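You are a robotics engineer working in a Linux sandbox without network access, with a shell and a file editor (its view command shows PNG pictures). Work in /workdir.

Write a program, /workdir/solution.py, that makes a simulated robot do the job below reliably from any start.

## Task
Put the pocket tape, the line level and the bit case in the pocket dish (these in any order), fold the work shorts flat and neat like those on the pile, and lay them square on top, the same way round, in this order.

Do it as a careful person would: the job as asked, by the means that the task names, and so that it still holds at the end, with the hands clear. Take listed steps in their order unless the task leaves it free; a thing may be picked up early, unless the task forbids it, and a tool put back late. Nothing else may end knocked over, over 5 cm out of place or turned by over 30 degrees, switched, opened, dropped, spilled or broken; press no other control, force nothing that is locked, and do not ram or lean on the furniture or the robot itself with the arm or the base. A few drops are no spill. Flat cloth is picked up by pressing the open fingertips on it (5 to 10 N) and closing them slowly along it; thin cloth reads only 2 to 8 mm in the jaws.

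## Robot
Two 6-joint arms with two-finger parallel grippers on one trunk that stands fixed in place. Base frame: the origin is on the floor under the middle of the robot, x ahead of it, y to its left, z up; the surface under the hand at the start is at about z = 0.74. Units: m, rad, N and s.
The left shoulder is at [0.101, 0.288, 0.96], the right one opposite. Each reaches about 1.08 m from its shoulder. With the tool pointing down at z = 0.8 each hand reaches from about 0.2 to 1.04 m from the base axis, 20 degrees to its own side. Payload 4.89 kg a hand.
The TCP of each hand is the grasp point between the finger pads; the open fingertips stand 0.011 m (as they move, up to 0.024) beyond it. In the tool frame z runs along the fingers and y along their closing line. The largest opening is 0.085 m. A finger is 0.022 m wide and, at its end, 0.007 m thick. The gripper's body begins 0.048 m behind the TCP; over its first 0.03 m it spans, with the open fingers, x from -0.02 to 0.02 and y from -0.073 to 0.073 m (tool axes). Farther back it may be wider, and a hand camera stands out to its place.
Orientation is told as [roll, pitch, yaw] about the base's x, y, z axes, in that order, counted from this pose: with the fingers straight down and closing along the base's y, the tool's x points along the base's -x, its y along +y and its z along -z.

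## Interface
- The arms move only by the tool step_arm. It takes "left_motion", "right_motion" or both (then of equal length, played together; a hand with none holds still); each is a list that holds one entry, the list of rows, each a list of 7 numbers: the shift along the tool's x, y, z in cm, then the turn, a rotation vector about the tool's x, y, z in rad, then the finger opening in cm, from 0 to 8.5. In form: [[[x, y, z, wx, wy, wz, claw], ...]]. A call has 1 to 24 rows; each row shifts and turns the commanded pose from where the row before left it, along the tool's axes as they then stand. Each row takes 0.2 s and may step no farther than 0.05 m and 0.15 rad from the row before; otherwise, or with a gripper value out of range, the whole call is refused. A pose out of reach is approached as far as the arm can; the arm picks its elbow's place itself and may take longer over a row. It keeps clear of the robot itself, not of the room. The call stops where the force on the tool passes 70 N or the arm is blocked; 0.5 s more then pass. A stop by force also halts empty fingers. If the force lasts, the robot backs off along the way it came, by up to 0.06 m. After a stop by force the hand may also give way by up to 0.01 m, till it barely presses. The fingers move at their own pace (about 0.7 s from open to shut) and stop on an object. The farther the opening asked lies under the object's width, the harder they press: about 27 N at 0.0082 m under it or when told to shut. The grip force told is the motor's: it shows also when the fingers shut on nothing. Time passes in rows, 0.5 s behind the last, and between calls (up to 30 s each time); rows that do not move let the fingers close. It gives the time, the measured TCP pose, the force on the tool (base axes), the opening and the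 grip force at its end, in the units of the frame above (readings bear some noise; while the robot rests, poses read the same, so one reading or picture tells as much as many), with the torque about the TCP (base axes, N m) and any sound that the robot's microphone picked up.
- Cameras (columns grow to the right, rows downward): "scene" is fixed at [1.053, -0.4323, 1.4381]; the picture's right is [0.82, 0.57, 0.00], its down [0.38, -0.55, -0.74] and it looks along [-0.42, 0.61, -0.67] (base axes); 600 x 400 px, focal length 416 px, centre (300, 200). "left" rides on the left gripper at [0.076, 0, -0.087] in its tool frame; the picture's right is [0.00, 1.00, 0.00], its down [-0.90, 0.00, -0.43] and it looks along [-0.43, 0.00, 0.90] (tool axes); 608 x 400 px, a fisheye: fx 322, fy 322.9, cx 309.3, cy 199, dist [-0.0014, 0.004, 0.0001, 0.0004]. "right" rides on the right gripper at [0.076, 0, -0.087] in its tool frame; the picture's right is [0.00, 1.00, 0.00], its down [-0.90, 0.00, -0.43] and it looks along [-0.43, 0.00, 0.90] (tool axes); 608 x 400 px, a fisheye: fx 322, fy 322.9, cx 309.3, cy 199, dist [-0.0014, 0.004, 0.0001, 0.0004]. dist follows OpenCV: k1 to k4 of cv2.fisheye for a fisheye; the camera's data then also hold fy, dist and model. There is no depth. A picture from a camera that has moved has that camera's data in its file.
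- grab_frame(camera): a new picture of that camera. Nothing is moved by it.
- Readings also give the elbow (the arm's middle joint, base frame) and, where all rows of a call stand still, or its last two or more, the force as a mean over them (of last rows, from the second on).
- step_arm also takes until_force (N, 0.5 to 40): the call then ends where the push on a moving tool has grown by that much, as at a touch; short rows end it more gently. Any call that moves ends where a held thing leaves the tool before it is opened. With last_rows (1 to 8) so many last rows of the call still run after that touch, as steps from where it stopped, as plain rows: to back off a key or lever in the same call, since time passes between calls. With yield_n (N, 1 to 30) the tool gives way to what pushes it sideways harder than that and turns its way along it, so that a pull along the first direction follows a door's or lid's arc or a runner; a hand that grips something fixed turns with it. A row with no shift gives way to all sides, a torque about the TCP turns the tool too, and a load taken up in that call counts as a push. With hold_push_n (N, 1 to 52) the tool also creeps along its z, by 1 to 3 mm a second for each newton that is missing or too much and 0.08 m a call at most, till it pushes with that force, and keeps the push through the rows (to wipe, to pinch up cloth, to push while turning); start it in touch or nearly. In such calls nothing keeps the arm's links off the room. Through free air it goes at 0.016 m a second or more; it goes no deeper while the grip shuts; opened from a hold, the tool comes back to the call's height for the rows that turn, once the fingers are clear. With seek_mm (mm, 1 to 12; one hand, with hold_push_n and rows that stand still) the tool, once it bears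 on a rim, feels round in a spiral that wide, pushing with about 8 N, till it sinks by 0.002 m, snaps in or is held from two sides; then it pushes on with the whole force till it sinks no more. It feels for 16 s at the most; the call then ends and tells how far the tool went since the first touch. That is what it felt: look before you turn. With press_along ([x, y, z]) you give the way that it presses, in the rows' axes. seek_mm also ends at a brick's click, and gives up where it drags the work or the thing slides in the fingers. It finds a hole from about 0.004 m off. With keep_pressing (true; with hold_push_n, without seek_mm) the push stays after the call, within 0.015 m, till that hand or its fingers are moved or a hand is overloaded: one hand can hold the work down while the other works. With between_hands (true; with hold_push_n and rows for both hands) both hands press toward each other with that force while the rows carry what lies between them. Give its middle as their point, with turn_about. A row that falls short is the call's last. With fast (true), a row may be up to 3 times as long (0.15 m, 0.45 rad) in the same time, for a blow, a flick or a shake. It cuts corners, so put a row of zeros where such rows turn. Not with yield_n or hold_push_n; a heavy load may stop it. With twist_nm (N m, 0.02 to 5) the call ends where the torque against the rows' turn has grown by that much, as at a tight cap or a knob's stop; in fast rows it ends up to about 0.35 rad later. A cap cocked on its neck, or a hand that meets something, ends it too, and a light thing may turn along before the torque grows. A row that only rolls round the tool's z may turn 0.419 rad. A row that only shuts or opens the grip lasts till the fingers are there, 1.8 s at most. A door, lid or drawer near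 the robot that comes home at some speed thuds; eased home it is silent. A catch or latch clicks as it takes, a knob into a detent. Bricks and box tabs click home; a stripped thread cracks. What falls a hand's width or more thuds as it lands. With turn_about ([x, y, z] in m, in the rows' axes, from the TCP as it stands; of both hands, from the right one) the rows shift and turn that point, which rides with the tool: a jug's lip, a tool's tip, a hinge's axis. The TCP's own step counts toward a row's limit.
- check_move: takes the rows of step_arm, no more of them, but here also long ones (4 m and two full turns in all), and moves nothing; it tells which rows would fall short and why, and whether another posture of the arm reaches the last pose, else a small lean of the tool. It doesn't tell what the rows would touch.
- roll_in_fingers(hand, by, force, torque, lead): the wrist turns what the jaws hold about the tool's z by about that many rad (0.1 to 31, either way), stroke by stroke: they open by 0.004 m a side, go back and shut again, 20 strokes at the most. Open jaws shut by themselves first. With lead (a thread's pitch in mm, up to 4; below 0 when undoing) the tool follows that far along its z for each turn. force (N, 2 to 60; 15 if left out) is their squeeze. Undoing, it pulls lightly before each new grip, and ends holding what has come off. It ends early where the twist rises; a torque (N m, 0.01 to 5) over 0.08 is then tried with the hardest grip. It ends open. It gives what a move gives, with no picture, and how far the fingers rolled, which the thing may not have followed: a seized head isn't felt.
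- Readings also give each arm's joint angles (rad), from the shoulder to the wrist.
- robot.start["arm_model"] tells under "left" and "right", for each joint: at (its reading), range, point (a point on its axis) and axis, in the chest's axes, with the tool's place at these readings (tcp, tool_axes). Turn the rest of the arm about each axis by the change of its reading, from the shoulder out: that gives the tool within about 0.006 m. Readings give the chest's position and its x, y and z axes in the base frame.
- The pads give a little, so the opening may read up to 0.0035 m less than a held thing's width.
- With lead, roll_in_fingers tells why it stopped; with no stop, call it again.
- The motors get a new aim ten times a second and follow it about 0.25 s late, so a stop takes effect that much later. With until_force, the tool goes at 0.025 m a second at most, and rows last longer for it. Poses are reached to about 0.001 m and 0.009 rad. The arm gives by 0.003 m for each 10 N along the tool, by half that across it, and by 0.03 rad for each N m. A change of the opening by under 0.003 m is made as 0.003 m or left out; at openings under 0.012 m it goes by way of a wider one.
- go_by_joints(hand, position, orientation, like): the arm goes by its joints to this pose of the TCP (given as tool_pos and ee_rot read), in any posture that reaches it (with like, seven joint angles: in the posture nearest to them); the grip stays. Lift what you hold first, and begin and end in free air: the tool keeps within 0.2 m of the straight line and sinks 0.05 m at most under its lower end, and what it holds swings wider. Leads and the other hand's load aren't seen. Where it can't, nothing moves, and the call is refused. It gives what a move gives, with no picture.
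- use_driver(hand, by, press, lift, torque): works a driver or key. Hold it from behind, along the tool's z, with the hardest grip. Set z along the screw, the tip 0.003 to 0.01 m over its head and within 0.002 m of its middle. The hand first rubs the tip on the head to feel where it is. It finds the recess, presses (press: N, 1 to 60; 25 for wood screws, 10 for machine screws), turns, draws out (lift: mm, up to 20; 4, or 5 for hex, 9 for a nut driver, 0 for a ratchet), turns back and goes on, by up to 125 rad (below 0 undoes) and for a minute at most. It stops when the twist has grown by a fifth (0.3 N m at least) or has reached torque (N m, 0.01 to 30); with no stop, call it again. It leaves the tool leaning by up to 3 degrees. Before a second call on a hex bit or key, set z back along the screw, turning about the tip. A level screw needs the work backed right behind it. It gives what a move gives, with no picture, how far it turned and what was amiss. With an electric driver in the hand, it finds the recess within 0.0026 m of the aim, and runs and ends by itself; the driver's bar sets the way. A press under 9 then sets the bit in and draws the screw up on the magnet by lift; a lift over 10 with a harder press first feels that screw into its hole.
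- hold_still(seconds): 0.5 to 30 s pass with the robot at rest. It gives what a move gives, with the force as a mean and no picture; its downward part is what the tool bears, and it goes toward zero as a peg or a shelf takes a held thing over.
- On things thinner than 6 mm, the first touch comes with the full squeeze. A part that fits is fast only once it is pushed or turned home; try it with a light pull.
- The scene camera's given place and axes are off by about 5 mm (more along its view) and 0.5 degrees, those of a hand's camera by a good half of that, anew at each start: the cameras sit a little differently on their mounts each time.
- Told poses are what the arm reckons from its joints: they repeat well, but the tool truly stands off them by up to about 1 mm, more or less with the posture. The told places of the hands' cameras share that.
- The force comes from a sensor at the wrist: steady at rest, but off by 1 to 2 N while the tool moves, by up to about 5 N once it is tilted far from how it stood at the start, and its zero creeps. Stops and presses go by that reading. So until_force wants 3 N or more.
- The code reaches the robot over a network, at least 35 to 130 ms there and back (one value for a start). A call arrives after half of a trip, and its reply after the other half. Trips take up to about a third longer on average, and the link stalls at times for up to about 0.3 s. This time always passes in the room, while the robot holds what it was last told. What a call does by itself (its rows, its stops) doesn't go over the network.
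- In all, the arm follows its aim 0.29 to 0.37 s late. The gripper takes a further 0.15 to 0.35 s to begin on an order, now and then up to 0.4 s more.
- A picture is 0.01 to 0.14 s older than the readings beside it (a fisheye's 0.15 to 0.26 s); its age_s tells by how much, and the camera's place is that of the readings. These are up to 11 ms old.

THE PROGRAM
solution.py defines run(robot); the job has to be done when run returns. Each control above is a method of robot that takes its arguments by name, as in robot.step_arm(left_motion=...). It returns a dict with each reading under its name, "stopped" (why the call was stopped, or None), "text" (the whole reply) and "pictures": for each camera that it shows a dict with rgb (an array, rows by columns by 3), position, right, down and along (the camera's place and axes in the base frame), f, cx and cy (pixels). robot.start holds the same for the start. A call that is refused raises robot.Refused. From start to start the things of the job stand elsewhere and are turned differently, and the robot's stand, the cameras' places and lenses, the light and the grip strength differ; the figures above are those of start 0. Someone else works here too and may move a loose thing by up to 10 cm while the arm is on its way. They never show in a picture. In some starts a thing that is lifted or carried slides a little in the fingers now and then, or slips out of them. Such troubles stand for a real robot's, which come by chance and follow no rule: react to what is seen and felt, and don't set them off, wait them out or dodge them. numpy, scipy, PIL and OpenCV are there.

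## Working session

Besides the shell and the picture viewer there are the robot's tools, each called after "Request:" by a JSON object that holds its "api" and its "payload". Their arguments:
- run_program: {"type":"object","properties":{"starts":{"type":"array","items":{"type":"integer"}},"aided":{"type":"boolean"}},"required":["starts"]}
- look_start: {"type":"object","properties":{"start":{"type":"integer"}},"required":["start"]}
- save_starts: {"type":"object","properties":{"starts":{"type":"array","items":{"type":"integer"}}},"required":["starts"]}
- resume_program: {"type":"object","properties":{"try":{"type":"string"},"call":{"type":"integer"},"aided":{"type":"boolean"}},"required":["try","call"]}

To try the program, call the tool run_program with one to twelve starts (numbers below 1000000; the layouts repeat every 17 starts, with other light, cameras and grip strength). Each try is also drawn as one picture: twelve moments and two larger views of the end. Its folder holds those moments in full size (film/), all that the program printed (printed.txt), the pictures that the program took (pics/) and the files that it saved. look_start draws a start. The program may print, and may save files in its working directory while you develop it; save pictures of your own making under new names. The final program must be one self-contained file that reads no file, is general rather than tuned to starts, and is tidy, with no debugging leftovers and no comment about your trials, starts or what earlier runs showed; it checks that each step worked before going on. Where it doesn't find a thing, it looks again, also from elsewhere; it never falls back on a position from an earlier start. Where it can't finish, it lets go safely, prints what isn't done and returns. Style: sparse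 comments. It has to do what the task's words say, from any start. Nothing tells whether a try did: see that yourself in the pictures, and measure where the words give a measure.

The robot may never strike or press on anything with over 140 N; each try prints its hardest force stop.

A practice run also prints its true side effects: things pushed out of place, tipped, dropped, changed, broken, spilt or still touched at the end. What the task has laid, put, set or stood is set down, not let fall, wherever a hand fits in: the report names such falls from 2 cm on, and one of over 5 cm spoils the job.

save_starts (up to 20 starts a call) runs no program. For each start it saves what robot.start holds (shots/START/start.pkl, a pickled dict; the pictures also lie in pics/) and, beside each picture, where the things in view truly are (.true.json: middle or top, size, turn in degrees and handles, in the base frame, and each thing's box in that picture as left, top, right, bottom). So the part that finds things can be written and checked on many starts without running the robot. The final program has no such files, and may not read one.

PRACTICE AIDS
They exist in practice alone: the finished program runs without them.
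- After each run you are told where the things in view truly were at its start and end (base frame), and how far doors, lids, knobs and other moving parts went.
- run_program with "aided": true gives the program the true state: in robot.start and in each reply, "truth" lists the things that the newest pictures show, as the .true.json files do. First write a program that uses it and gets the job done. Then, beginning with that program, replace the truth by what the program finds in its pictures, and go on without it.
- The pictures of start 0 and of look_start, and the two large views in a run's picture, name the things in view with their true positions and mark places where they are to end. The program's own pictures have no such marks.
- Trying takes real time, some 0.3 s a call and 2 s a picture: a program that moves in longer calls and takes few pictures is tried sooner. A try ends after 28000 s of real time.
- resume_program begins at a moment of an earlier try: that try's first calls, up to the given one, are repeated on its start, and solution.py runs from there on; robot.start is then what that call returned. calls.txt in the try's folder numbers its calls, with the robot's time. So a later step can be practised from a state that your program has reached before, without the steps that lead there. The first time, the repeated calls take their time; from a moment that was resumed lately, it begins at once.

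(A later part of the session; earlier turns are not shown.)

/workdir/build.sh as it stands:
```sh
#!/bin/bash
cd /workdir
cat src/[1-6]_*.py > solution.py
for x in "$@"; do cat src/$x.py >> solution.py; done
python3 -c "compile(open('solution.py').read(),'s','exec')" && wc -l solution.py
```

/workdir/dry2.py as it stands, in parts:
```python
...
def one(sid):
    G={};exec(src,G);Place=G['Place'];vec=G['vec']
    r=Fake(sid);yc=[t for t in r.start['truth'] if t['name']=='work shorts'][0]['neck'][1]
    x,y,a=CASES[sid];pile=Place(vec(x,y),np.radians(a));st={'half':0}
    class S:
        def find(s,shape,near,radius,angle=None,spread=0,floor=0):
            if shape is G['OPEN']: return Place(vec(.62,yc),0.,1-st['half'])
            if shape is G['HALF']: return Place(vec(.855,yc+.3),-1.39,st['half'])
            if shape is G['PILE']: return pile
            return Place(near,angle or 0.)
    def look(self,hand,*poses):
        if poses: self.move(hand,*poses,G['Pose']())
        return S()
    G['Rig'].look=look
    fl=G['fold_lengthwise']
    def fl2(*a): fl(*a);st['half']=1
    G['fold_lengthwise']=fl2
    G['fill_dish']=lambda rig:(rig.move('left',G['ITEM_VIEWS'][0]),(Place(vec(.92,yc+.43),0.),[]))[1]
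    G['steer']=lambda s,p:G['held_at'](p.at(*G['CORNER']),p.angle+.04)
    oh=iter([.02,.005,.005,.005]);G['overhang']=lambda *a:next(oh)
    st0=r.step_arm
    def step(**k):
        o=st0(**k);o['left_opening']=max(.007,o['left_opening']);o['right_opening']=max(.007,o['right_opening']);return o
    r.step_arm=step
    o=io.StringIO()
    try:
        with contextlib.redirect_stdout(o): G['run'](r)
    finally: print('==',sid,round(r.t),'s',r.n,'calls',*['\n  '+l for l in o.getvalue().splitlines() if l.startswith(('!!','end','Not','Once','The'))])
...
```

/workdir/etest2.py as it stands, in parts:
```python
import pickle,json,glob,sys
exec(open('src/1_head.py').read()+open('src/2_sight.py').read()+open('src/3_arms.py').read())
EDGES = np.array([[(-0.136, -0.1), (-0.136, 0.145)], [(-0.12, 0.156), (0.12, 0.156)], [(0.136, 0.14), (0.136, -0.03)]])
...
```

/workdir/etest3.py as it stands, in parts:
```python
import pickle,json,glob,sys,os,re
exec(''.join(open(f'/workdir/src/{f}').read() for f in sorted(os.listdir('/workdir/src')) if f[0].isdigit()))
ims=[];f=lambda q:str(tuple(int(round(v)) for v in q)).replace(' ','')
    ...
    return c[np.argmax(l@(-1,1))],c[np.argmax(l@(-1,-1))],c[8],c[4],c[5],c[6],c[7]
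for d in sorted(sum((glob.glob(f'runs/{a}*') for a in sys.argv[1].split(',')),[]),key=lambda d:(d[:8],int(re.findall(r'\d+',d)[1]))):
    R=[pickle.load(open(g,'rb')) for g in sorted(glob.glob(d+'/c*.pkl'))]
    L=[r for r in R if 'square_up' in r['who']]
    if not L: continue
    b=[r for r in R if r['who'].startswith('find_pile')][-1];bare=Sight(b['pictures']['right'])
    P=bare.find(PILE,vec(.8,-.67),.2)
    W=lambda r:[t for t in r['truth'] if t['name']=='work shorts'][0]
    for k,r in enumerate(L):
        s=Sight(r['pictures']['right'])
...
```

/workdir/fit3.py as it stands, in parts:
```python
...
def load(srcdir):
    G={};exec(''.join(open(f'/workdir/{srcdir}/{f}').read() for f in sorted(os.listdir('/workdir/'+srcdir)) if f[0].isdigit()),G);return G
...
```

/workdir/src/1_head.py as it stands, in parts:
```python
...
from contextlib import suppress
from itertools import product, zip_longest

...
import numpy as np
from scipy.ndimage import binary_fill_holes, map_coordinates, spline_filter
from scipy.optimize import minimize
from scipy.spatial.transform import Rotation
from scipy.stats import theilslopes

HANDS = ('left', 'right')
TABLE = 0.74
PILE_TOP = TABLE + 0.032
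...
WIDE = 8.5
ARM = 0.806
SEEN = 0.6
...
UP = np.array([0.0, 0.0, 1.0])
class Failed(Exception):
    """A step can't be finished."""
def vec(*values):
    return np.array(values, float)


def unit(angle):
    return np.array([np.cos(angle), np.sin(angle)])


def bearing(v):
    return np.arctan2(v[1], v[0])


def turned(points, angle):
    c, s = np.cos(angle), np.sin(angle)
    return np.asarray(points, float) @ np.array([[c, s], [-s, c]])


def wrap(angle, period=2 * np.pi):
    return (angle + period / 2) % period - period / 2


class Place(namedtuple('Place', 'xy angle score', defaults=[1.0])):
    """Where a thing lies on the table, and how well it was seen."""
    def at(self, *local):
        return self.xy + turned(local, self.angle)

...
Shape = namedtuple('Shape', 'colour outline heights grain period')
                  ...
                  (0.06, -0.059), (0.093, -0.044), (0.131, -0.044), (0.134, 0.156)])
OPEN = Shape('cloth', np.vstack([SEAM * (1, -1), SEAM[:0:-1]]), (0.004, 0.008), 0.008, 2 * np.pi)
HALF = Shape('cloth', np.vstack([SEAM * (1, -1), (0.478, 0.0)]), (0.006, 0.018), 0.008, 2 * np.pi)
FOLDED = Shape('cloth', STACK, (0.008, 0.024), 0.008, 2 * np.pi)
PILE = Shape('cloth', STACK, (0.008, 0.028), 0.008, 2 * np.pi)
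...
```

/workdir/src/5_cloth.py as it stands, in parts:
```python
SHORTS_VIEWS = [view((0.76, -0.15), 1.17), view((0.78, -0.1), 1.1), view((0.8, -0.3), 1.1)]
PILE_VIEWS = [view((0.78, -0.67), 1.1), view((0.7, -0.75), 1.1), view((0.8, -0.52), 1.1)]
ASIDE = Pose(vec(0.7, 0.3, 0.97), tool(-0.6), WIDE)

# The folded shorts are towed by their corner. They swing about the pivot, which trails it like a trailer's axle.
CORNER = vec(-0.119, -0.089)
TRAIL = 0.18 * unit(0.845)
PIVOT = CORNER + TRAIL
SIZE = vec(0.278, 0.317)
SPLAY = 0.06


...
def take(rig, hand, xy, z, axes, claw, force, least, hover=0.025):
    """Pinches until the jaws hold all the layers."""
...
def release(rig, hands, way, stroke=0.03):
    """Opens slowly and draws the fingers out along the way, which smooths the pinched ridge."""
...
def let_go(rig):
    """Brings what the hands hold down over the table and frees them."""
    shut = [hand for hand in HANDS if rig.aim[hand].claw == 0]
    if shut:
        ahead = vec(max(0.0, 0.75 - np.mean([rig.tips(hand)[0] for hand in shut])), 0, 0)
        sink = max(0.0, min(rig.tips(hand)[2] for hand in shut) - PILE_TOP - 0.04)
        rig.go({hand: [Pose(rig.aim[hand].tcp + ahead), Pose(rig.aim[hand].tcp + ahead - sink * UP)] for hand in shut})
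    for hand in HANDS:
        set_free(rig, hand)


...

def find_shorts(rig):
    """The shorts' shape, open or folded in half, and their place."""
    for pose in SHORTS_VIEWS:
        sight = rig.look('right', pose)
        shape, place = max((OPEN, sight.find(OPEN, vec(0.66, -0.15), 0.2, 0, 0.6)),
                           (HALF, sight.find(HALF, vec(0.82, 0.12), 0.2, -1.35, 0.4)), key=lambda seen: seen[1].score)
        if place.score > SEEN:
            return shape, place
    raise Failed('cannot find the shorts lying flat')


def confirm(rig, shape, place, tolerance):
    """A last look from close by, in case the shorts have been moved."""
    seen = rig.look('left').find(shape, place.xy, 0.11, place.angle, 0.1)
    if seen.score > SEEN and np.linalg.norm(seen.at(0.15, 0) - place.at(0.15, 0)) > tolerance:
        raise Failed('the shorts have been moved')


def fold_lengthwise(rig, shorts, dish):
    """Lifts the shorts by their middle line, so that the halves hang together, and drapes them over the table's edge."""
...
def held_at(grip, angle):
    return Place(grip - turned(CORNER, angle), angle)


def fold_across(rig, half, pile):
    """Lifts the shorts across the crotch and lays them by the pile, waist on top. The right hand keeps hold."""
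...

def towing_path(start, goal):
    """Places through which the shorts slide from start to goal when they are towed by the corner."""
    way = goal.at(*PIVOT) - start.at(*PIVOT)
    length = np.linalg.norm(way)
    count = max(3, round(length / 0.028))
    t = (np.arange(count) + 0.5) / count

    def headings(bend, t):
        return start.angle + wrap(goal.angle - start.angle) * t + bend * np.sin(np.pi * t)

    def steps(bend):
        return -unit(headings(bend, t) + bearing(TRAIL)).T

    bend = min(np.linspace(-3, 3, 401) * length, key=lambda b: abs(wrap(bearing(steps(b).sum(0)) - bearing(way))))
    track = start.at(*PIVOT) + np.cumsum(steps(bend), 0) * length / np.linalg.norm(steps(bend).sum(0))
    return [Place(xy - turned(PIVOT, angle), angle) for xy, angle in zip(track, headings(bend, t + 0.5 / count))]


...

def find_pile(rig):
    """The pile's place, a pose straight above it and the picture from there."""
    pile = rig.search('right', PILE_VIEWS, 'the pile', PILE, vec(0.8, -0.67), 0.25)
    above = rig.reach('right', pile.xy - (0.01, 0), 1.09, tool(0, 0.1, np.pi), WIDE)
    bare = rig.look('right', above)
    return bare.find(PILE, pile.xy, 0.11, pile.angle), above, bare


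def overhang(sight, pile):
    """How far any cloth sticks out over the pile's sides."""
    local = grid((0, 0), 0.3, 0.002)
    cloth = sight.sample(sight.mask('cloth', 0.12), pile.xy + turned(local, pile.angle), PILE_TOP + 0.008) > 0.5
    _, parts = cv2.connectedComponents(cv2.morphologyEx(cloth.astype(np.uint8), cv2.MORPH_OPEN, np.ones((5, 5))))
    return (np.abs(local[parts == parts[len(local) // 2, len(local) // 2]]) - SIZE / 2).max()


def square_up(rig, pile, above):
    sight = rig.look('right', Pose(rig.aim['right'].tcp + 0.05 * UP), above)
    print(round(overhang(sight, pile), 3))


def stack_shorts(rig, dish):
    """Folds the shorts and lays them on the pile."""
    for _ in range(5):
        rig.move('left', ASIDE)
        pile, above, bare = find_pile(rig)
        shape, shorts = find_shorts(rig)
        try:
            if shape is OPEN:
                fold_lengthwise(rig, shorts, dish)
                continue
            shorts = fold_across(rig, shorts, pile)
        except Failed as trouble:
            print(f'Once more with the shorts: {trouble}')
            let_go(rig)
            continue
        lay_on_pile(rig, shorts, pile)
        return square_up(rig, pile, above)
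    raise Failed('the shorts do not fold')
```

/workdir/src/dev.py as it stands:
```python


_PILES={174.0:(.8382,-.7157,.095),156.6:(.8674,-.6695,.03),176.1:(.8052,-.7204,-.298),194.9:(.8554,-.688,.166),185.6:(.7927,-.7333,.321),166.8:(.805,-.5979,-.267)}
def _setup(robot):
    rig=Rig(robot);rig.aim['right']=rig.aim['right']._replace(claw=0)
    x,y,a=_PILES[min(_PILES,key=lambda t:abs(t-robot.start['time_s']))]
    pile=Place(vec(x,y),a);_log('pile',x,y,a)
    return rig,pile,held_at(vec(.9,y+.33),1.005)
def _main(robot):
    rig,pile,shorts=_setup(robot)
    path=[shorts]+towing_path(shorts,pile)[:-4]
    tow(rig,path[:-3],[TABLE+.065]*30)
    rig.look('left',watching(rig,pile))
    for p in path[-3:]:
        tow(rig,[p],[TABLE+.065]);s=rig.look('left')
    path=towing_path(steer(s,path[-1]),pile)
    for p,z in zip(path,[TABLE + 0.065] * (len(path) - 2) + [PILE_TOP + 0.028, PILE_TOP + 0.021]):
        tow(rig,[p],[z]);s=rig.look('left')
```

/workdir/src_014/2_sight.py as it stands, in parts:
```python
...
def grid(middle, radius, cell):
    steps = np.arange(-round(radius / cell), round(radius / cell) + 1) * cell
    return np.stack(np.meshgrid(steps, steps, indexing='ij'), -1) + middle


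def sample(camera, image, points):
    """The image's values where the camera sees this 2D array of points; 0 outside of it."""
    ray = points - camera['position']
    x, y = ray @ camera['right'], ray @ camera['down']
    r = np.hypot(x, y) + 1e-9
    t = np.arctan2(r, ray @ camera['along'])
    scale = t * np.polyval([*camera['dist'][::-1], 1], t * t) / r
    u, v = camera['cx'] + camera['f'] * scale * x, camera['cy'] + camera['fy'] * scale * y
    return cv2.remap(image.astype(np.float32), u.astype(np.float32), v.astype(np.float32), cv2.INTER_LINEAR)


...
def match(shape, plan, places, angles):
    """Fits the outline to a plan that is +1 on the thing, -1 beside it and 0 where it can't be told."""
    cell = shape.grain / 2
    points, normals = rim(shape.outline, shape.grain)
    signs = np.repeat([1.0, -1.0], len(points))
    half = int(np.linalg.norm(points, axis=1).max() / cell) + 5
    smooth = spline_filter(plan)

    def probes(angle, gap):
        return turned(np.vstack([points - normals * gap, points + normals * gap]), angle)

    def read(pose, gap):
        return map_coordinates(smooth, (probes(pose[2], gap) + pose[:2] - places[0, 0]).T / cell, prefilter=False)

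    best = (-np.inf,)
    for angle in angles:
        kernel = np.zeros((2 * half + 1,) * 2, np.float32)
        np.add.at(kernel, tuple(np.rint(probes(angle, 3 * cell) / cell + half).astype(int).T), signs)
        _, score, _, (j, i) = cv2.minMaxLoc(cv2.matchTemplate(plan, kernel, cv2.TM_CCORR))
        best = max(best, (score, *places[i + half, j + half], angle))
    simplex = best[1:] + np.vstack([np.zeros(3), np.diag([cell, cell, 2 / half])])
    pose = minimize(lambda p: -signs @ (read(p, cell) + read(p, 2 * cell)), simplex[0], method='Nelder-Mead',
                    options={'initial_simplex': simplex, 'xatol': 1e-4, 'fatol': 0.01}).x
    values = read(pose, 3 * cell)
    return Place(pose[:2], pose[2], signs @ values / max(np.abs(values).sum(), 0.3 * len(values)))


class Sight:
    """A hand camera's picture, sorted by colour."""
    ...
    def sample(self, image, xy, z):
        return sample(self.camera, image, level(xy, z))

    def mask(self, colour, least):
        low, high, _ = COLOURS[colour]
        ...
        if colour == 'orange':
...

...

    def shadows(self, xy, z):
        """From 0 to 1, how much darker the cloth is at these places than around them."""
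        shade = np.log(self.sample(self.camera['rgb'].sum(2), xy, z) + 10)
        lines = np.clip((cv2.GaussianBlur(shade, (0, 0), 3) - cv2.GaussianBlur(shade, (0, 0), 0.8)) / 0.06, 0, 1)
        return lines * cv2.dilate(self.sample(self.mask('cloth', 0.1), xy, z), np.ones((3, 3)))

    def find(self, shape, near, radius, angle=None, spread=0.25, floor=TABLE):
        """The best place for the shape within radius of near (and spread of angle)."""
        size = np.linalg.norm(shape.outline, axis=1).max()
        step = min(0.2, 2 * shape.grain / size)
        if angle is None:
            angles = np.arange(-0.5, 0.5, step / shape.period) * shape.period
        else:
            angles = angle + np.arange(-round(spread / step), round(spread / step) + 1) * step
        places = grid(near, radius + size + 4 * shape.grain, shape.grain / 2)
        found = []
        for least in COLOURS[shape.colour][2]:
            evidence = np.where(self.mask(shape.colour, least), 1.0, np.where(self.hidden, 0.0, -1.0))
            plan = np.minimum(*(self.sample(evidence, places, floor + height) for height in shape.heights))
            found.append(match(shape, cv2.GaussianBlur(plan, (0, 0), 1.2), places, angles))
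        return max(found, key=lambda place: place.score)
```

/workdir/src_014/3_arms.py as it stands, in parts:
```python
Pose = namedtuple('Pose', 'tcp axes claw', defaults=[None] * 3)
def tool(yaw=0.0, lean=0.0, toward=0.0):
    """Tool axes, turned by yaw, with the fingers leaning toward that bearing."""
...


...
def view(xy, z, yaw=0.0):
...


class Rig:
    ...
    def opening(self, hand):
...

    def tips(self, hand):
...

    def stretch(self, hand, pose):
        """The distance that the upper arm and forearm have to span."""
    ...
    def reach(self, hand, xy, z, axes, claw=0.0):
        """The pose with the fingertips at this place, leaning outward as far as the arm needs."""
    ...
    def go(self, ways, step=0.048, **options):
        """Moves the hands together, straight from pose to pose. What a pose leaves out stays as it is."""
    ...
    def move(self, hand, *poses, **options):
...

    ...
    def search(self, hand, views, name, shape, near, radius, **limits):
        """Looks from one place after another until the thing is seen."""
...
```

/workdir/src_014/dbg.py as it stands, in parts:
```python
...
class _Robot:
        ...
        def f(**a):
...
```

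```bash
cd /workdir && cp -r src src_016 && python3 - <<'E'
p='src/5_cloth.py';s=open(p).read()
s=s.replace("""# The folded shorts are towed by their corner. They swing about the pivot, which trails it like a trailer's axle.
CORNER = vec(-0.119, -0.089)
TRAIL = 0.18 * unit(0.845)
PIVOT = CORNER + TRAIL
SIZE = vec(0.278, 0.317)
SPLAY = 0.06
""","""# The folded shorts are towed by a corner, opposite the waist's. They swing about a pivot, like a trailer on its axle.
CORNER, WAIST, SIZE = vec(-0.119, -0.089), vec(0.137, 0.156), vec(0.278, 0.317)
DRAWBAR, TRAIL = 0.175, 0.85
""")
a=s.index("def towing_path(");b=s.index("def find_pile(")
s=s[:a]+'''def towing_path(start, goal, trail):
    """Places through which the shorts slide from start to goal, with the pivot trailing at that bearing."""
    pivot = CORNER + DRAWBAR * unit(trail)
    way = goal.at(*pivot) - start.at(*pivot)
    length = np.linalg.norm(way)
    count = max(2, round(length / 0.028))
    t = (np.arange(count) + 0.5) / count

    def headings(bend, t):
        return start.angle + wrap(goal.angle - start.angle) * t + bend * np.sin(np.pi * t)

    def steps(bend):
        return -unit(headings(bend, t) + trail).T

    bend = min(np.linspace(-3, 3, 401) * length, key=lambda b: abs(wrap(bearing(steps(b).sum(0)) - bearing(way))))
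    track = start.at(*pivot) + np.cumsum(steps(bend), 0) * length / np.linalg.norm(steps(bend).sum(0))
    return [Place(xy - turned(pivot, angle), angle) for xy, angle in zip(track, headings(bend, t + 0.5 / count))]


def tow(rig, path, heights=repeat(TABLE + 0.065)):
    rig.move('right', *(rig.reach('right', place.at(*CORNER), z, tool(min(place.angle + np.pi / 2, 2.6)))
                        for place, z in zip(path, heights)), step=0.035)


def watching(rig, pile):
    """The left hand's pose with its camera as nearly over the pile's left side as it gets."""
    spot = pile.at(0.02, 0.35)
    outward = bearing(spot - rig.shoulder['left'][:2])
    axes = tool(0.7, 0.5, outward)
    poses = [Pose(vec(*spot - back * unit(outward), 1.15) - axes @ (0.076, 0, -0.087), axes, WIDE)
             for back in np.arange(0, 0.6, 0.01)]
    return next(pose for pose in poses if rig.stretch('left', pose) < ARM - 0.005)


def swing(sight, shorts):
    """How far the towed shorts have swung from this place, by the waist's corner; 0 if that isn't seen."""
    local = grid(WAIST, 0.07, 0.001)
    colour = sight.sample(sight.saturation * sight.mask('cloth', 0.08), shorts.at(0, 0) + turned(local, shorts.angle),
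                          TABLE + 0.012)
    cloth = local[binary_opening(colour > 0.6 * np.percentile(colour, 95), np.ones((3, 3)))]
    if not len(cloth):
        return 0.0
    tip = cloth[cloth.sum(1) > cloth.sum(1).max() - 0.006].mean(0) - CORNER
    print('swing', round(bearing(tip) - bearing(WAIST - CORNER), 3), np.linalg.norm(tip).round(3))
    return bearing(tip) - bearing(WAIST - CORNER) if 0.31 < np.linalg.norm(tip) < 0.37 else 0.0


def lay_on_pile(rig, shorts, pile):
    """Tows the shorts onto the pile, steering step by step as they climb it, and lets go."""
    path = [shorts] + towing_path(shorts, pile, TRAIL)[:-7]
    tow(rig, path)
    rig.move('left', watching(rig, pile), Pose())
    shorts, trail = path[-1], TRAIL
    for gain in [0] + [2] * 11:
        off = swing(rig.look('left'), shorts)
        trail = np.clip(trail - gain * off, TRAIL - 0.2, TRAIL + 0.35)
        path = towing_path(held_at(shorts.at(*CORNER), shorts.angle + off), pile, trail)
        if len(path) == 2:
            break
        tow(rig, path[:1])
        shorts = path[0]
    print('end', pile.local(path[-1].xy).round(3), round(trail, 2))
    tow(rig, path[-2:], (PILE_TOP + 0.028, PILE_TOP + 0.021))
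    release(rig, ['right'], -unit(pile.angle))
    rig.move('left', view((0.7, 0.15), 1.08, 0.5))


'''+s[b:]
open(p,'w').write(s)
p='src/1_head.py';s=open(p).read()
s=s.replace("from itertools import product, zip_longest","from itertools import product, repeat, zip_longest")
s=s.replace("binary_fill_holes, map_coordinates","binary_fill_holes, binary_opening, map_coordinates").replace("from scipy.stats import theilslopes\n","")
open(p,'w').write(s)
p='src/dev.py';s=open(p).read()
s=s[:s.index("def _main")]+'''def _main(robot):
    rig,pile,shorts=_setup(robot)
    lay_on_pile(rig,shorts,pile)
    square_up(rig,pile,rig.reach('right', pile.xy - (0.01, 0), 1.09, tool(0, 0.1, np.pi), WIDE))
'''
open(p,'w').write(s)
s=open('dry2.py').read()
s=s.replace("G['steer']=lambda s,p:G['held_at'](p.at(*G['CORNER']),p.angle+.04)","G['swing']=lambda s,p:-.02")
open('dry2.py','w').write(s)
s=open('etest3.py').read()
s=s.replace("""    b=[r for r in R if r['who'].startswith('find_pile')][-1];bare=Sight(b['pictures']['right'])
    P=bare.find(PILE,vec(.8,-.67),.2)
""","""    b=[r for r in R if r['who'].startswith('find_pile')]
    if b: b=b[-1];P=Sight(b['pictures']['right']).find(PILE,vec(.8,-.67),.2)
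    else: x,y,a=map(float,re.search(r'pile (.*)',open(d+'/log.txt').read())[1].split());P=Place(vec(x,y),a);b=L[0]
""")
open('etest3.py','w').write(s)
E
python3 dry2.py 2>&1 | tail -40; ./build.sh dbg dev
```

```text
== 1 95 s 42 calls 
  end [ 0.001 -0.001] 1.05
== 4 95 s 42 calls 
  end [ 0.001 -0.001] 1.05
== 6 95 s 42 calls 
  end [ 0.001 -0.001] 1.05
== 7 95 s 42 calls 
  end [ 0.001 -0.001] 1.05
== 8 96 s 43 calls 
  end [ 0.001 -0.001] 1.05
== 10 96 s 42 calls 
  end [ 0.001 -0.001] 1.05
== 2 97 s 42 calls 
  end [ 0.001 -0.001] 1.05
== 16 96 s 43 calls 
  end [ 0.001 -0.001] 1.05
== 11 97 s 42 calls 
  end [ 0.002 -0.001] 1.05
== 9 96 s 42 calls 
  end [ 0.001 -0.001] 1.05
799 solution.py
```

Request:
{"api": "resume_program", "payload": {"try": "016_start7", "call": 80, "aided": true}}

```text
start 7: the program ran to its end; ended at 199 s after 18 calls; force stops 0; side effects: none; picture: runs/020_start7/film.png
truly, at the start (base frame, m): pocket tape middle [0.685, 0.25, 0.752], turned 74.0 degrees; dish top [0.893, 0.253, 0.744], turned -65.0 degrees; line level middle [0.724, 0.326, 0.749], turned -10.0 degrees; bit case middle [0.62, 0.162, 0.749], turned 69.0 degrees; work shorts middle [0.858, -0.19, 0.743], its own corners (two of the hem, then the upper outer ends) [[0.62, 0.127, 0.746], [0.62, -0.507, 0.746], [1.1, -0.388, 0.747], [1.099, 0.005, 0.75]], the middle of its top edge [1.1, -0.19, 0.742], 100% lying open; pocket dish middle [0.893, 0.253, 0.755], turned -65.0 degrees
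truly, at the end (base frame, m): pocket tape middle [0.855, 0.233, 0.756], turned 115.0 degrees; dish top [0.893, 0.253, 0.744], turned -65.0 degrees; line level middle [0.897, 0.252, 0.753], turned -65.0 degrees; bit case middle [0.934, 0.273, 0.753], turned 25.0 degrees; work shorts middle [0.784, -0.697, 0.781], its own corners (two of the hem, then the upper outer ends) [[0.791, -0.887, 0.777], [0.782, -0.882, 0.773], [0.918, -0.794, 0.795], [0.929, -0.779, 0.776]], the middle of its top edge [0.976, -0.614, 0.792], 32% lying open; folded shorts middle [0.8, -0.723, 0.764], turned -107.0 degrees; folded shorts middle [0.805, -0.729, 0.748], turned -109.0 degrees; pocket dish middle [0.893, 0.253, 0.755], turned -65.0 degrees
swing -0.059 0.338
swing -0.039 0.338
swing -0.038 0.336
swing 0.001 0.336
swing 0.002 0.337
swing 0.005 0.337
end [-0.  0.] 0.99
0.006
```

Request:
{"api": "resume_program", "payload": {"try": "016_start2", "call": 80, "aided": true}}

```text
start 2: the program ran to its end; ended at 196 s after 18 calls; force stops 0; side effects: none; picture: runs/021_start2/film.png
truly, at the start (base frame, m): pocket tape middle [0.727, 0.221, 0.752], turned -175.0 degrees; dish top [0.964, 0.249, 0.744], turned -121.0 degrees; line level middle [0.748, 0.31, 0.749], turned -113.0 degrees; bit case middle [0.657, 0.338, 0.749], turned -178.0 degrees; work shorts middle [0.858, -0.19, 0.743], its own corners (two of the hem, then the upper outer ends) [[0.62, 0.127, 0.747], [0.62, -0.507, 0.746], [1.1, -0.388, 0.747], [1.099, 0.005, 0.751]], the middle of its top edge [1.1, -0.19, 0.742], 100% lying open
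truly, at the end (base frame, m): pocket tape middle [0.926, 0.272, 0.756], turned 150.0 degrees; dish top [0.964, 0.249, 0.744], turned -121.0 degrees; line level middle [0.963, 0.252, 0.753], turned -121.0 degrees; bit case middle [1.003, 0.224, 0.753], turned 149.0 degrees; work shorts middle [0.813, -0.694, 0.781], its own corners (two of the hem, then the upper outer ends) [[0.885, -0.867, 0.779], [0.877, -0.859, 0.773], [0.976, -0.743, 0.79], [0.978, -0.721, 0.775]], the middle of its top edge [0.962, -0.548, 0.789], 32% lying open; folded shorts middle [0.839, -0.717, 0.764], turned -85.0 degrees; folded shorts middle [0.846, -0.722, 0.748], turned -87.0 degrees; pocket dish middle [0.964, 0.249, 0.755], turned -121.0 degrees
swing -0.019 0.343
swing -0.013 0.343
swing -0.006 0.343
swing 0.002 0.344
swing -0.007 0.344
swing -0.006 0.346
end [-0.  0.] 0.91
0.011
```

Request:
{"api": "resume_program", "payload": {"try": "016_start33", "call": 81, "aided": true}}

```text
start 33: the program ran to its end; ended at 188 s after 18 calls; force stops 0; side effects: none; picture: runs/022_start33/film.png
truly, at the start (base frame, m): pocket tape middle [0.769, 0.348, 0.752], turned -106.0 degrees; dish top [0.917, 0.314, 0.744], turned -102.0 degrees; line level middle [0.727, 0.458, 0.749], turned 155.0 degrees; bit case middle [0.641, 0.368, 0.749], turned -15.0 degrees; work shorts middle [0.858, -0.09, 0.743], its own corners (two of the hem, then the upper outer ends) [[0.62, 0.227, 0.747], [0.62, -0.407, 0.746], [1.1, -0.288, 0.747], [1.099, 0.105, 0.751]], the middle of its top edge [1.1, -0.09, 0.742], 100% lying open; pocket dish middle [0.917, 0.314, 0.755], turned -102.0 degrees
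truly, at the end (base frame, m): pocket tape middle [0.876, 0.322, 0.756], turned -101.0 degrees; dish top [0.917, 0.314, 0.744], turned -102.0 degrees; line level middle [0.917, 0.312, 0.753], turned 78.0 degrees; bit case middle [0.962, 0.301, 0.753], turned -12.0 degrees; work shorts middle [0.786, -0.568, 0.781], its own corners (two of the hem, then the upper outer ends) [[0.808, -0.76, 0.781], [0.797, -0.754, 0.773], [0.922, -0.659, 0.793], [0.922, -0.647, 0.776]], the middle of its top edge [0.966, -0.47, 0.788], 31% lying open; folded shorts middle [0.805, -0.599, 0.764], turned -105.0 degrees; folded shorts middle [0.81, -0.606, 0.748], turned -107.0 degrees; pocket dish middle [0.917, 0.314, 0.755], turned -102.0 degrees
swing 0.024 0.334
swing -0.01 0.332
swing -0.01 0.332
swing -0.002 0.332
swing 0.004 0.331
swing 0.009 0.33
end [-0.  0.] 0.87
0.012
```

```bash
cd /workdir; python3 etest3.py 020,021,022
```

```text
020_start7 0 pile [ 0.81 -0.72] -0.30 oh 0.006 NL(-135,153) NR(-140,-137) neck(136,156) hem(39,-159)(29,-157) waist(134,-33)(140,-16) top 0.805 left 0.009 near -0.019
021_start2 0 pile [ 0.84 -0.72] 0.10 oh 0.011 NL(-140,145) NR(-142,-129) neck(137,158) hem(33,-153)(25,-145) waist(134,-38)(138,-16) top 0.805 left 0.046 near -0.007
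022_start33 0 pile [ 0.8 -0.6] -0.27 oh 0.012 NL(-132,161) NR(-136,-130) neck(122,166) hem(45,-155)(32,-152) waist(129,-28)(125,-16) top 0.804 left 0.020 near -0.013
```

View /workdir/v/a.png

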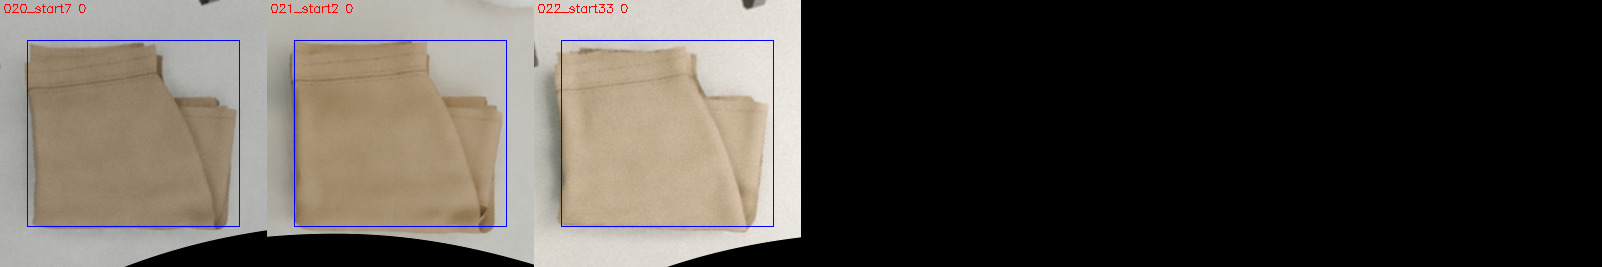

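```bash
cd /workdir && grep -n -i -A14 "straddle\|regrip\|mode" exp4.py | head -90; grep -n "pinch" runs/016_start7/log.txt
```

```text
3:    comp,second,zl,iron,grip,zc={1:(1,7,.88,1,'keep',.80),10:(0,7,.88,0,'keep',.85),26:(1,6,.82,1,'keep',.82),6:(0,7,.95,1,'straddle',.82),8:(1,8,.88,0,'top',.82),7:(1,6,.88,1,'scoop',.82)}[sid]
4-    print(sid,comp,second,zl,iron,grip,zc)
5-    rho,c2,f2=-1.3,7,10
6-    def run_bar(ws,step): b.go(left=[w[0] for w in ws],right=[w[1] for w in ws],step=step)
7-    yc=truth(robot.start,'work shorts')[0]['neck'][1]
8-    uL,uR=.04,.45 if yc<-.1 else .44
9-    xL,xR=V(.62+uL,yc),V(.62+uR,yc)
10-    Rr=lean_for('right',V(*xR,.744),0,0,limit=.808);R=tool()
11-    b.go(left=[(b.at(xL,.92,R,8.5),R,8.5)],right=[(V(.78,-.67,1.1),tool(0,.1,np.pi),8.5)])
12-    t=max(truth(b.snap('right','pile'),'folded shorts'),key=lambda t:t['centre'][2])
13-    P,psi=V(*t['centre'][:2]),np.radians(t['yaw']+90)
14-    b.go(left=[(b.at(xL,.82,R,8.5),R,8.5)],right=[(V(.88,yc-.25,.9),Rr,6)])
15-    b.pinch({'left':(xL,R,8.5,.744)},6,to=2,comp=comp)
16-    b.go(left=[(V(*xL,.785),R,2)]+[(None,None,second)]*2)
17-    vL=.0425+(second-2)/200
--
64:        inset,c,lean={'straddle':(.022,7,0),'top':(.045,5,0),'scoop':(.012,6,.6)}[grip]
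65-        g0=g0+unit(a0)*(inset-.037);R=tool(th1,lean,a0)
66-        if lean:
67-            g=g0-unit(a0)*.04
68-            b.go(right=[(V(*g,.84),R,c),(V(*g,.782),R,c,.03),(V(*g0,.782)-V(*unit(a0)*.012,0),R,c,.02)]+[(None,None,k) for k in(4.5,3,1.5,0,0,0,0)]);b.log('scoop')
69-        else: b.pinch({'right':(g0,R,c,.757)},8,hover=.05,comp=comp)
70-    g1=P+rot2(psi)@V(-.139+inset,.1585-.245)
71-    way=trailer(g0,a0,g1,psi)
72-    def held(g,a,z): return (*reach('right',V(*g,z),tool(min(a+np.pi/2,2.5) if grip=='keep' else a-np.pi/2,lean,a)),0)
73-    ws=[held(g,a,zc if i<len(way)-2 else (zc+.795)/2 if i<len(way)-1 else .793) for i,(g,a) in enumerate(way)]
74-    b.go(right=[held(g0,a0,zc-.02)]+ws[:5],step=.035);print('  plan',*way[4]);b.snap('right','d1')
75-    b.go(right=ws[5:10],left=[watch]*5,step=.035);print('  plan',*way[9]);b.snap('left','d2')
76-    b.go(right=ws[10:],step=.035);b.log('placed');b.snap('left','d3')
77-    w=let_go(['right'],-unit(psi))
78-    b.go(right=w['right']+[(V(P[0],P[1],1.1),tool(0,.1,np.pi),8.5)],left=[(V(.6,.1,1.05),tool(),8.5)]*6)
79:52 86.3 pinch l[0.662, -0.186, 0.755] F0.2 op85.1 
80:53 89.9 pinch l[0.663, -0.186, 0.766] F7.3 op17.9 
82:55 94.1 pinch l[0.662, -0.187, 0.758] F1.3 op70.8 
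83:56 104.2 pinch l[0.663, -0.187, 0.766] F9.1 op7.6 
85:58 108.2 pinch r[1.07, -0.185, 0.766] F1.0 op60.5 
86:59 117.0 pinch r[1.07, -0.185, 0.769] F8.1 op8.5 
104:72 148.0 pinch l[0.876, -0.097, 0.766] F0.1 op69.9 
105:73 154.4 pinch l[0.877, -0.097, 0.769] F9.7 op9.9 
106:74 155.6 pinch r[0.653, -0.121, 0.769] F0.1 op69.9 
107:75 161.4 pinch r[0.654, -0.12, 0.771] F10.5 op10.8 
```

```bash
cd /workdir && python3 - <<'E'
p='src/2_sight.py';s=open(p).read()
a=s.index("    def shadows(");b=s.index("    def find(")
s=s[:a]+s[b:]
s=s.replace('''    def find(self, shape, near, radius, angle=None, spread=0.25, floor=TABLE):
        """The best place for the shape within radius of near (and spread of angle)."""''','''    def find(self, shape, near, radius, angle=None, spread=0.25, pile=None):
        """The best place for the shape within radius of near (and spread of angle), leaving the pile aside."""''')
s=s.replace("""self.sample(evidence, places, floor + height) for height in shape.heights))
""","""self.sample(evidence, places, TABLE + height) for height in shape.heights))
            if pile:
                plan[on_pile(places, pile, 0.015)] = 0
""")
s=s.replace('''def sample(camera, image, points):''','''def on_pile(xy, pile, margin):
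    return (np.abs(pile.local(xy)) < SIZE / 2 + margin).all(-1)


def sample(camera, image, points):''')
open(p,'w').write(s)
p='src/1_head.py';s=open(p).read()
s=s.replace("OPEN = Shape(","SIZE = vec(0.278, 0.317)\nOPEN = Shape(")
open(p,'w').write(s)
p='src/5_cloth.py';s=open(p).read()
s=s.replace("CORNER, WAIST, SIZE = vec(-0.119, -0.089), vec(0.137, 0.156), vec(0.278, 0.317)","CORNER, WAIST = vec(-0.118, -0.091), vec(0.135, 0.156)")
a=s.index("def find_shorts(");b=s.index("def confirm(")
s=s[:a]+'''def find_pile(rig):
    pile = rig.search('right', PILE_VIEWS, 'the pile', PILE, vec(0.8, -0.67), 0.25)
    closer = look_at_pile(rig, pile).find(PILE, pile.xy, 0.11, pile.angle)
    return closer if closer.score > SEEN else pile


def look_at_pile(rig, pile):
    return rig.look('right', rig.reach('right', pile.xy - (0.01, 0), 1.09, tool(0, 0.1, np.pi), WIDE))


def find_shorts(rig, pile):
    """How far the shorts are folded, and their place."""
    ranges = ((OPEN, vec(0.66, -0.15), 0.2, 0, 0.6), (HALF, vec(0.82, 0.12), 0.2, -1.35, 0.4),
              (FOLDED, pile.xy + (0.06, 0.28), 0.25, 0.5, 0.8))
    for pose in SHORTS_VIEWS:
        sight = rig.look('right', pose)
        shape, place = max(((limits[0], sight.find(*limits, pile)) for limits in ranges), key=lambda seen: seen[1].score)
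        if place.score > SEEN:
            return shape, place
    raise Failed('cannot find the shorts lying flat')


'''+s[b:]
s=s.replace('''def tow(rig, path, heights=repeat(TABLE + 0.065)):
    rig.move('right', *(rig.reach('right', place.at(*CORNER), z, tool(min(place.angle + np.pi / 2, 2.6)))
                        for place, z in zip(path, heights)), step=0.035)
''','''def towing_pose(rig, shorts, z):
    return rig.reach('right', shorts.at(*CORNER), z, tool(min(shorts.angle + np.pi / 2, 2.6)))


def take_corner(rig, shorts, pile):
    corner = shorts.at(*CORNER)
    z = (PILE_TOP if on_pile(corner, pile, 0.04) else TABLE) + 0.018
    take(rig, 'right', corner, z, towing_pose(rig, shorts, z).axes, 7, 8, 0.006, hover=0.06)


def tow(rig, path, heights=repeat(TABLE + 0.065)):
    rig.move('right', *(towing_pose(rig, place, z) for place, z in zip(path, heights)), step=0.035)
    if rig.opening('right') < 0.002:
        raise Failed('the cloth has left the fingers')
''')
s=s.replace("""    rig.move('left', view((0.7, 0.15), 1.08, 0.5))
""","""    rig.go({'left': [ASIDE], 'right': [Pose(rig.aim['right'].tcp + 0.05 * UP)]})
""")
a=s.index("def find_pile(rig):\n    \"\"\"The pile's place, a pose");b=s.index("def overhang(")
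s=s[:a]+s[b:]
a=s.index("def square_up(")
s=s[:a]+'''def stack_shorts(rig, dish):
    """Takes the shorts from however they lie to the next stage, until they are on the pile."""
    rig.move('left', ASIDE)
    pile = find_pile(rig)
    for _ in range(6):
        shape, shorts = find_shorts(rig, pile)
        try:
            if shape is OPEN:
                fold_lengthwise(rig, shorts, dish)
                rig.move('left', ASIDE)
                pile = find_pile(rig)
                continue
            if shape is HALF:
                shorts = fold_across(rig, shorts, pile)
            else:
                take_corner(rig, shorts, pile)
            lay_on_pile(rig, shorts, pile)
            break
        except Failed as trouble:
            print(f'Once more with the shorts: {trouble}')
            let_go(rig)
            rig.move('left', ASIDE)
    else:
        raise Failed('the shorts keep getting away')
    over = overhang(look_at_pile(rig, pile), pile)
    print('overhang', round(over, 3))
    if over > 0.015:
        raise Failed(f'they stick out by {100 * over:.1f} cm')
'''
open(p,'w').write(s)
E
sed -n '/^def lay_on_pile/,$p' src/5_cloth.py
```

```text
def lay_on_pile(rig, shorts, pile):
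    """Tows the shorts onto the pile, steering step by step as they climb it, and lets go."""
    path = [shorts] + towing_path(shorts, pile, TRAIL)[:-7]
    tow(rig, path)
    rig.move('left', watching(rig, pile), Pose())
    shorts, trail = path[-1], TRAIL
    for gain in [0] + [2] * 11:
        off = swing(rig.look('left'), shorts)
        trail = np.clip(trail - gain * off, TRAIL - 0.2, TRAIL + 0.35)
        path = towing_path(held_at(shorts.at(*CORNER), shorts.angle + off), pile, trail)
        if len(path) == 2:
            break
        tow(rig, path[:1])
        shorts = path[0]
    print('end', pile.local(path[-1].xy).round(3), round(trail, 2))
    tow(rig, path[-2:], (PILE_TOP + 0.028, PILE_TOP + 0.021))
    release(rig, ['right'], -unit(pile.angle))
    rig.go({'left': [ASIDE], 'right': [Pose(rig.aim['right'].tcp + 0.05 * UP)]})


def overhang(sight, pile):
    """How far any cloth sticks out over the pile's sides."""
    local = grid((0, 0), 0.3, 0.002)
    cloth = sight.sample(sight.mask('cloth', 0.12), pile.xy + turned(local, pile.angle), PILE_TOP + 0.008) > 0.5
    _, parts = cv2.connectedComponents(cv2.morphologyEx(cloth.astype(np.uint8), cv2.MORPH_OPEN, np.ones((5, 5))))
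    return (np.abs(local[parts == parts[len(local) // 2, len(local) // 2]]) - SIZE / 2).max()


def stack_shorts(rig, dish):
    """Takes the shorts from however they lie to the next stage, until they are on the pile."""
    rig.move('left', ASIDE)
    pile = find_pile(rig)
    for _ in range(6):
        shape, shorts = find_shorts(rig, pile)
        try:
            if shape is OPEN:
                fold_lengthwise(rig, shorts, dish)
                rig.move('left', ASIDE)
                pile = find_pile(rig)
                continue
            if shape is HALF:
                shorts = fold_across(rig, shorts, pile)
            else:
                take_corner(rig, shorts, pile)
            lay_on_pile(rig, shorts, pile)
            break
        except Failed as trouble:
            print(f'Once more with the shorts: {trouble}')
            let_go(rig)
            rig.move('left', ASIDE)
    else:
        raise Failed('the shorts keep getting away')
    over = overhang(look_at_pile(rig, pile), pile)
    print('overhang', round(over, 3))
    if over > 0.015:
        raise Failed(f'they stick out by {100 * over:.1f} cm')
```

```bash
cd /workdir && python3 - <<'E'
p='src/5_cloth.py';s=open(p).read()
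s=s.replace("""    shut = [hand for hand in HANDS if rig.aim[hand].claw == 0]
    if shut:
        ahead = vec(max(0.0, 0.75 - np.mean([rig.tips(hand)[0] for hand in shut])), 0, 0)
        sink = max(0.0, min(rig.tips(hand)[2] for hand in shut) - PILE_TOP - 0.04)
""","""    shut = [hand for hand in HANDS if rig.aim[hand].claw == 0 and rig.tips(hand)[2] > PILE_TOP + 0.04]
    if shut:
        ahead = vec(max(0.0, 0.75 - np.mean([rig.tips(hand)[0] for hand in shut])), 0, 0)
        sink = min(rig.tips(hand)[2] for hand in shut) - PILE_TOP - 0.04
""")
open(p,'w').write(s)
p='src/dev.py';s=open(p).read()
s=s[:s.index("def _main")]+'''def _main(robot):
    global find_pile,find_shorts,fold_across,tow
    rig,pile,shorts=_setup(robot)
    fs,tw,n=find_shorts,tow,[0,0]
    find_pile=lambda rig:pile
    fold_across=lambda *a:shorts
    def find_shorts(*a):
        n[0]+=1
        return (HALF,shorts) if n[0]==1 else fs(*a)
    at={.095:1,-.298:4,-.267:2}[pile.angle]
    def tow(rig,path,*a):
        n[1]+=1
        if n[1]==at:
            tw(rig,path[:4],*a);rig.move('right',Pose(claw=3),Pose(),Pose(rig.aim['right'].tcp+(0,-.02,.03)),Pose(claw=0));raise Failed('test')
        tw(rig,path,*a)
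    stack_shorts(rig,None)
'''
open(p,'w').write(s)
s=open('etest3.py').read()
s=s.replace("if 'square_up' in r['who']]","if 'square_up' in r['who'] or r['who'].startswith('look_at_pile<stack')]").replace("if r['who'].startswith('find_pile')]","if r['who'].startswith(('find_pile','look_at_pile<find_pile'))]")
open('etest3.py','w').write(s)
s=open('dry2.py').read()
s=s.replace("angle=None,spread=0,floor=0):","angle=None,spread=0,pl=0):\n            if pl and shape is G['FOLDED']: return Place(near,0,0)")
open('dry2.py','w').write(s)
E
python3 dry2.py 2>&1 | tail -40; ./build.sh dbg dev
cat > fstest.py <<'E'
import pickle,json,glob,sys,os,re,time
exec(''.join(open(f'/workdir/src/{f}').read() for f in sorted(os.listdir('/workdir/src')) if f[0].isdigit()))
for d in sum((sorted(glob.glob(f'runs/{a}*')) for a in sys.argv[1].split(',')),[]):
    R=[pickle.load(open(g,'rb')) for g in sorted(glob.glob(d+'/c*.pkl'))]
    b=[r for r in R if 'find_pile' in r['who']][0];pile=Sight(b['pictures']['right']).find(PILE,vec(.8,-.67),.2)
    ranges = ((OPEN, vec(0.66, -0.15), 0.2, 0, 0.6), (HALF, vec(0.82, 0.12), 0.2, -1.35, 0.4),(FOLDED, pile.xy + (0.06, 0.28), 0.25, 0.5, 0.8))
    t=time.time()
    print(d,[[round(Sight(r['pictures']['right']).find(*l,pile).score,2) for l in ranges] for r in R if r['who'].startswith('find_shorts')],round(time.time()-t,1))
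E
python3 fstest.py 016,014 | sed 's/np.float64//g'
```

```text
== 1 98 s 46 calls 
  end [ 0.001 -0.001] 1.05 
  Not done: the shorts do not lie folded square on the pile (they stick out by 2.0 cm).
== 4 99 s 46 calls 
  end [ 0.001 -0.001] 1.05 
  Not done: the shorts do not lie folded square on the pile (they stick out by 2.0 cm).
== 6 98 s 46 calls 
  end [ 0.001 -0.001] 1.05 
  Not done: the shorts do not lie folded square on the pile (they stick out by 2.0 cm).
== 7 99 s 47 calls 
  end [ 0.002 -0.002] 1.09 
  Not done: the shorts do not lie folded square on the pile (they stick out by 2.0 cm).
== 8 100 s 47 calls 
  end [ 0.001 -0.001] 1.05 
  Not done: the shorts do not lie folded square on the pile (they stick out by 2.0 cm).
== 10 100 s 46 calls 
  end [ 0.001 -0.001] 1.05 
  Not done: the shorts do not lie folded square on the pile (they stick out by 2.0 cm).
== 2 100 s 46 calls 
  end [ 0.001 -0.001] 1.05 
  Not done: the shorts do not lie folded square on the pile (they stick out by 2.0 cm).
== 16 100 s 47 calls 
  end [ 0.001 -0.001] 1.05 
  Not done: the shorts do not lie folded square on the pile (they stick out by 2.0 cm).
== 11 101 s 46 calls 
  end [ 0.001 -0.001] 1.05 
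  Not done: the shorts do not lie folded square on the pile (they stick out by 2.0 cm).
== 9 100 s 46 calls 
  end [ 0.001 -0.001] 1.05 
  Not done: the shorts do not lie folded square on the pile (they stick out by 2.0 cm).
831 solution.py
runs/016_start11 [[(1.0), (0.39), (0.45)], [(0.26), (0.95), (0.61)]] 2.0
runs/016_start2 [[(1.0), (0.39), (0.45)], [(0.21), (0.89), (0.57)]] 1.5
runs/016_start31 [[(1.0), (0.39), (0.45)], [(0.26), (0.99), (0.59)]] 2.0
runs/016_start33 [[(0.95), (0.39), (0.43)], [(0.24), (0.91), (0.6)]] 1.5
runs/016_start4 [[(0.99), (0.39), (0.49)], [(0.26), (0.95), (0.6)]] 1.6
runs/016_start7 [[(0.99), (0.39), (0.42)], [(0.26), (0.88), (0.58)]] 1.6
runs/014_start11 [[(1.0), (0.39), (0.45)], [(0.26), (0.99), (0.58)]] 1.4
runs/014_start2 [[(1.0), (0.39), (0.45)], [(0.22), (0.89), (0.59)]] 1.6
runs/014_start31 [[(1.0), (0.39), (0.45)], [(0.26), (0.99), (0.59)]] 1.9
runs/014_start33 [[(0.95), (0.39), (0.43)], [(0.24), (0.93), (0.6)]] 1.5
runs/014_start4 [[(0.99), (0.39), (0.49)], [(0.07), (0.44), (0.82)]] 2.0
runs/014_start7 [[(0.99), (0.39), (0.41)], [(0.26), (0.92), (0.57)]] 2.0
```

```bash
cd /workdir && python3 - <<'E'
import pickle,json,glob,sys,os,re,time
exec(''.join(open(f'/workdir/src/{f}').read() for f in sorted(os.listdir('/workdir/src')) if f[0].isdigit()))
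R=[pickle.load(open(g,'rb')) for g in sorted(glob.glob('runs/014_start4/c*.pkl'))]
b=[r for r in R if 'find_pile' in r['who']][0];pile=Sight(b['pictures']['right']).find(PILE,vec(.8,-.67),.2)
r=[r for r in R if r['who'].startswith('find_shorts')][1]
p=Sight(r['pictures']['right']).find(FOLDED, pile.xy + (0.06, 0.28), 0.25, 0.5, 0.8,pile);print(pile,p,p.at(*CORNER))
cv2.imwrite('v/a.png',r['pictures']['right']['rgb'][:,:,::-1])
E
```

```text
Place(xy=array([ 0.86492889, -0.66934213]), angle=np.float64(0.034508056272749915), score=np.float64(0.9913328216138277)) Place(xy=array([ 0.84551722, -0.65240105]), angle=np.float64(0.03485551545798467), score=np.float64(0.8164757344957025)) [ 0.7307601  -0.74745789]
```

View /workdir/v/a.png

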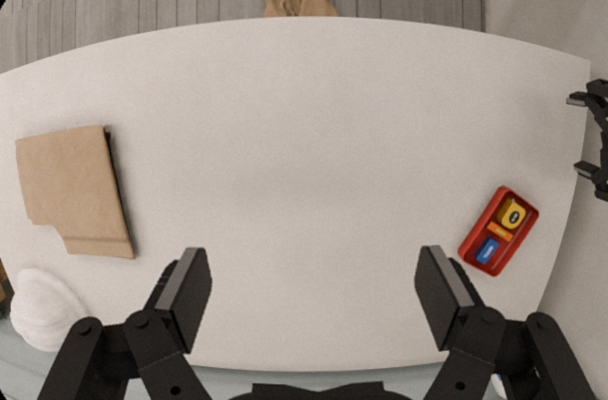

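```bash
cd /workdir && python3 - <<'E'
p='src/2_sight.py';s=open(p).read()
s=s.replace("""    values = read(pose, 3 * cell)
    return Place(pose[:2], pose[2], signs @ values / max(np.abs(values).sum(), 0.3 * len(values)))
""","""    sides = (signs * read(pose, 3 * cell)).reshape(2, -1)
    return Place(pose[:2], pose[2], np.mean(sides.mean(1) / np.maximum(np.abs(sides).mean(1), 0.3)))
""")
open(p,'w').write(s)
E
python3 fstest.py 016,014 | sed 's/np.float64//g'; ./build.sh dbg dev; cat itest.py | head -30
```

```text
runs/016_start11 [[(1.0), (0.39), (0.45)], [(0.26), (0.94), (0.61)]] 2.0
runs/016_start2 [[(1.0), (0.39), (0.45)], [(0.22), (0.89), (0.56)]] 2.1
runs/016_start31 [[(1.0), (0.39), (0.45)], [(0.26), (0.99), (0.58)]] 2.0
runs/016_start33 [[(0.95), (0.39), (0.42)], [(0.25), (0.9), (0.6)]] 2.0
runs/016_start4 [[(0.99), (0.39), (0.49)], [(0.27), (0.94), (0.6)]] 1.8
runs/016_start7 [[(0.99), (0.39), (0.41)], [(0.26), (0.87), (0.58)]] 1.6
runs/014_start11 [[(1.0), (0.39), (0.45)], [(0.26), (0.99), (0.58)]] 1.7
runs/014_start2 [[(1.0), (0.39), (0.45)], [(0.22), (0.89), (0.58)]] 1.7
runs/014_start31 [[(1.0), (0.39), (0.46)], [(0.26), (0.99), (0.59)]] 1.7
runs/014_start33 [[(0.95), (0.39), (0.42)], [(0.24), (0.92), (0.6)]] 1.6
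runs/014_start4 [[(0.99), (0.39), (0.49)], [(0.09), (0.35), (0.48)]] 1.5
runs/014_start7 [[(0.99), (0.39), (0.41)], [(0.26), (0.91), (0.57)]] 1.6
831 solution.py
import pickle,json,glob,sys
exec(open('src/1_head.py').read()+open('src/2_sight.py').read())
from geo import project
out=[]
for sid in range(37):
    st=pickle.load(open(f'shots/{sid}/start.pkl','rb'));c=st['pictures']['left'];s=Sight(c)
    T={t['name']:t for t in json.load(open(f'shots/{sid}/pics/000_left.true.json'))['things']}
    if 'pocket tape' not in T: continue
    t=T['pocket tape'];pts=vec(*t['centre'][:2])+np.array([[unit(a)*.019 for a in np.arange(0,6.28,.3)]])
    if s.sample(s.hidden,pts,.764).mean()>.1: continue
    cl=vec(.7,.0)+grid((0,0),.03,.01)
    o=[]
    for th in(.24,.18,.13):
        COLOURS['yellow']=(33,62,th);p=s.find(ITEMS['pocket tape'].shape,vec(.82,.3),.3);o.append(f"{p.score:.2f}/{np.linalg.norm(p.xy-t['centre'][:2])*1e3:.0f}")
    print(sid,'tape',np.median(s.sample(s.hue,pts,.764)).round(),np.median(s.sample(s.saturation,pts,.764)).round(2),'cloth',np.median(s.sample(s.hue,cl,.744)).round(),np.median(s.sample(s.saturation,cl,.744)).round(2),*o)
```

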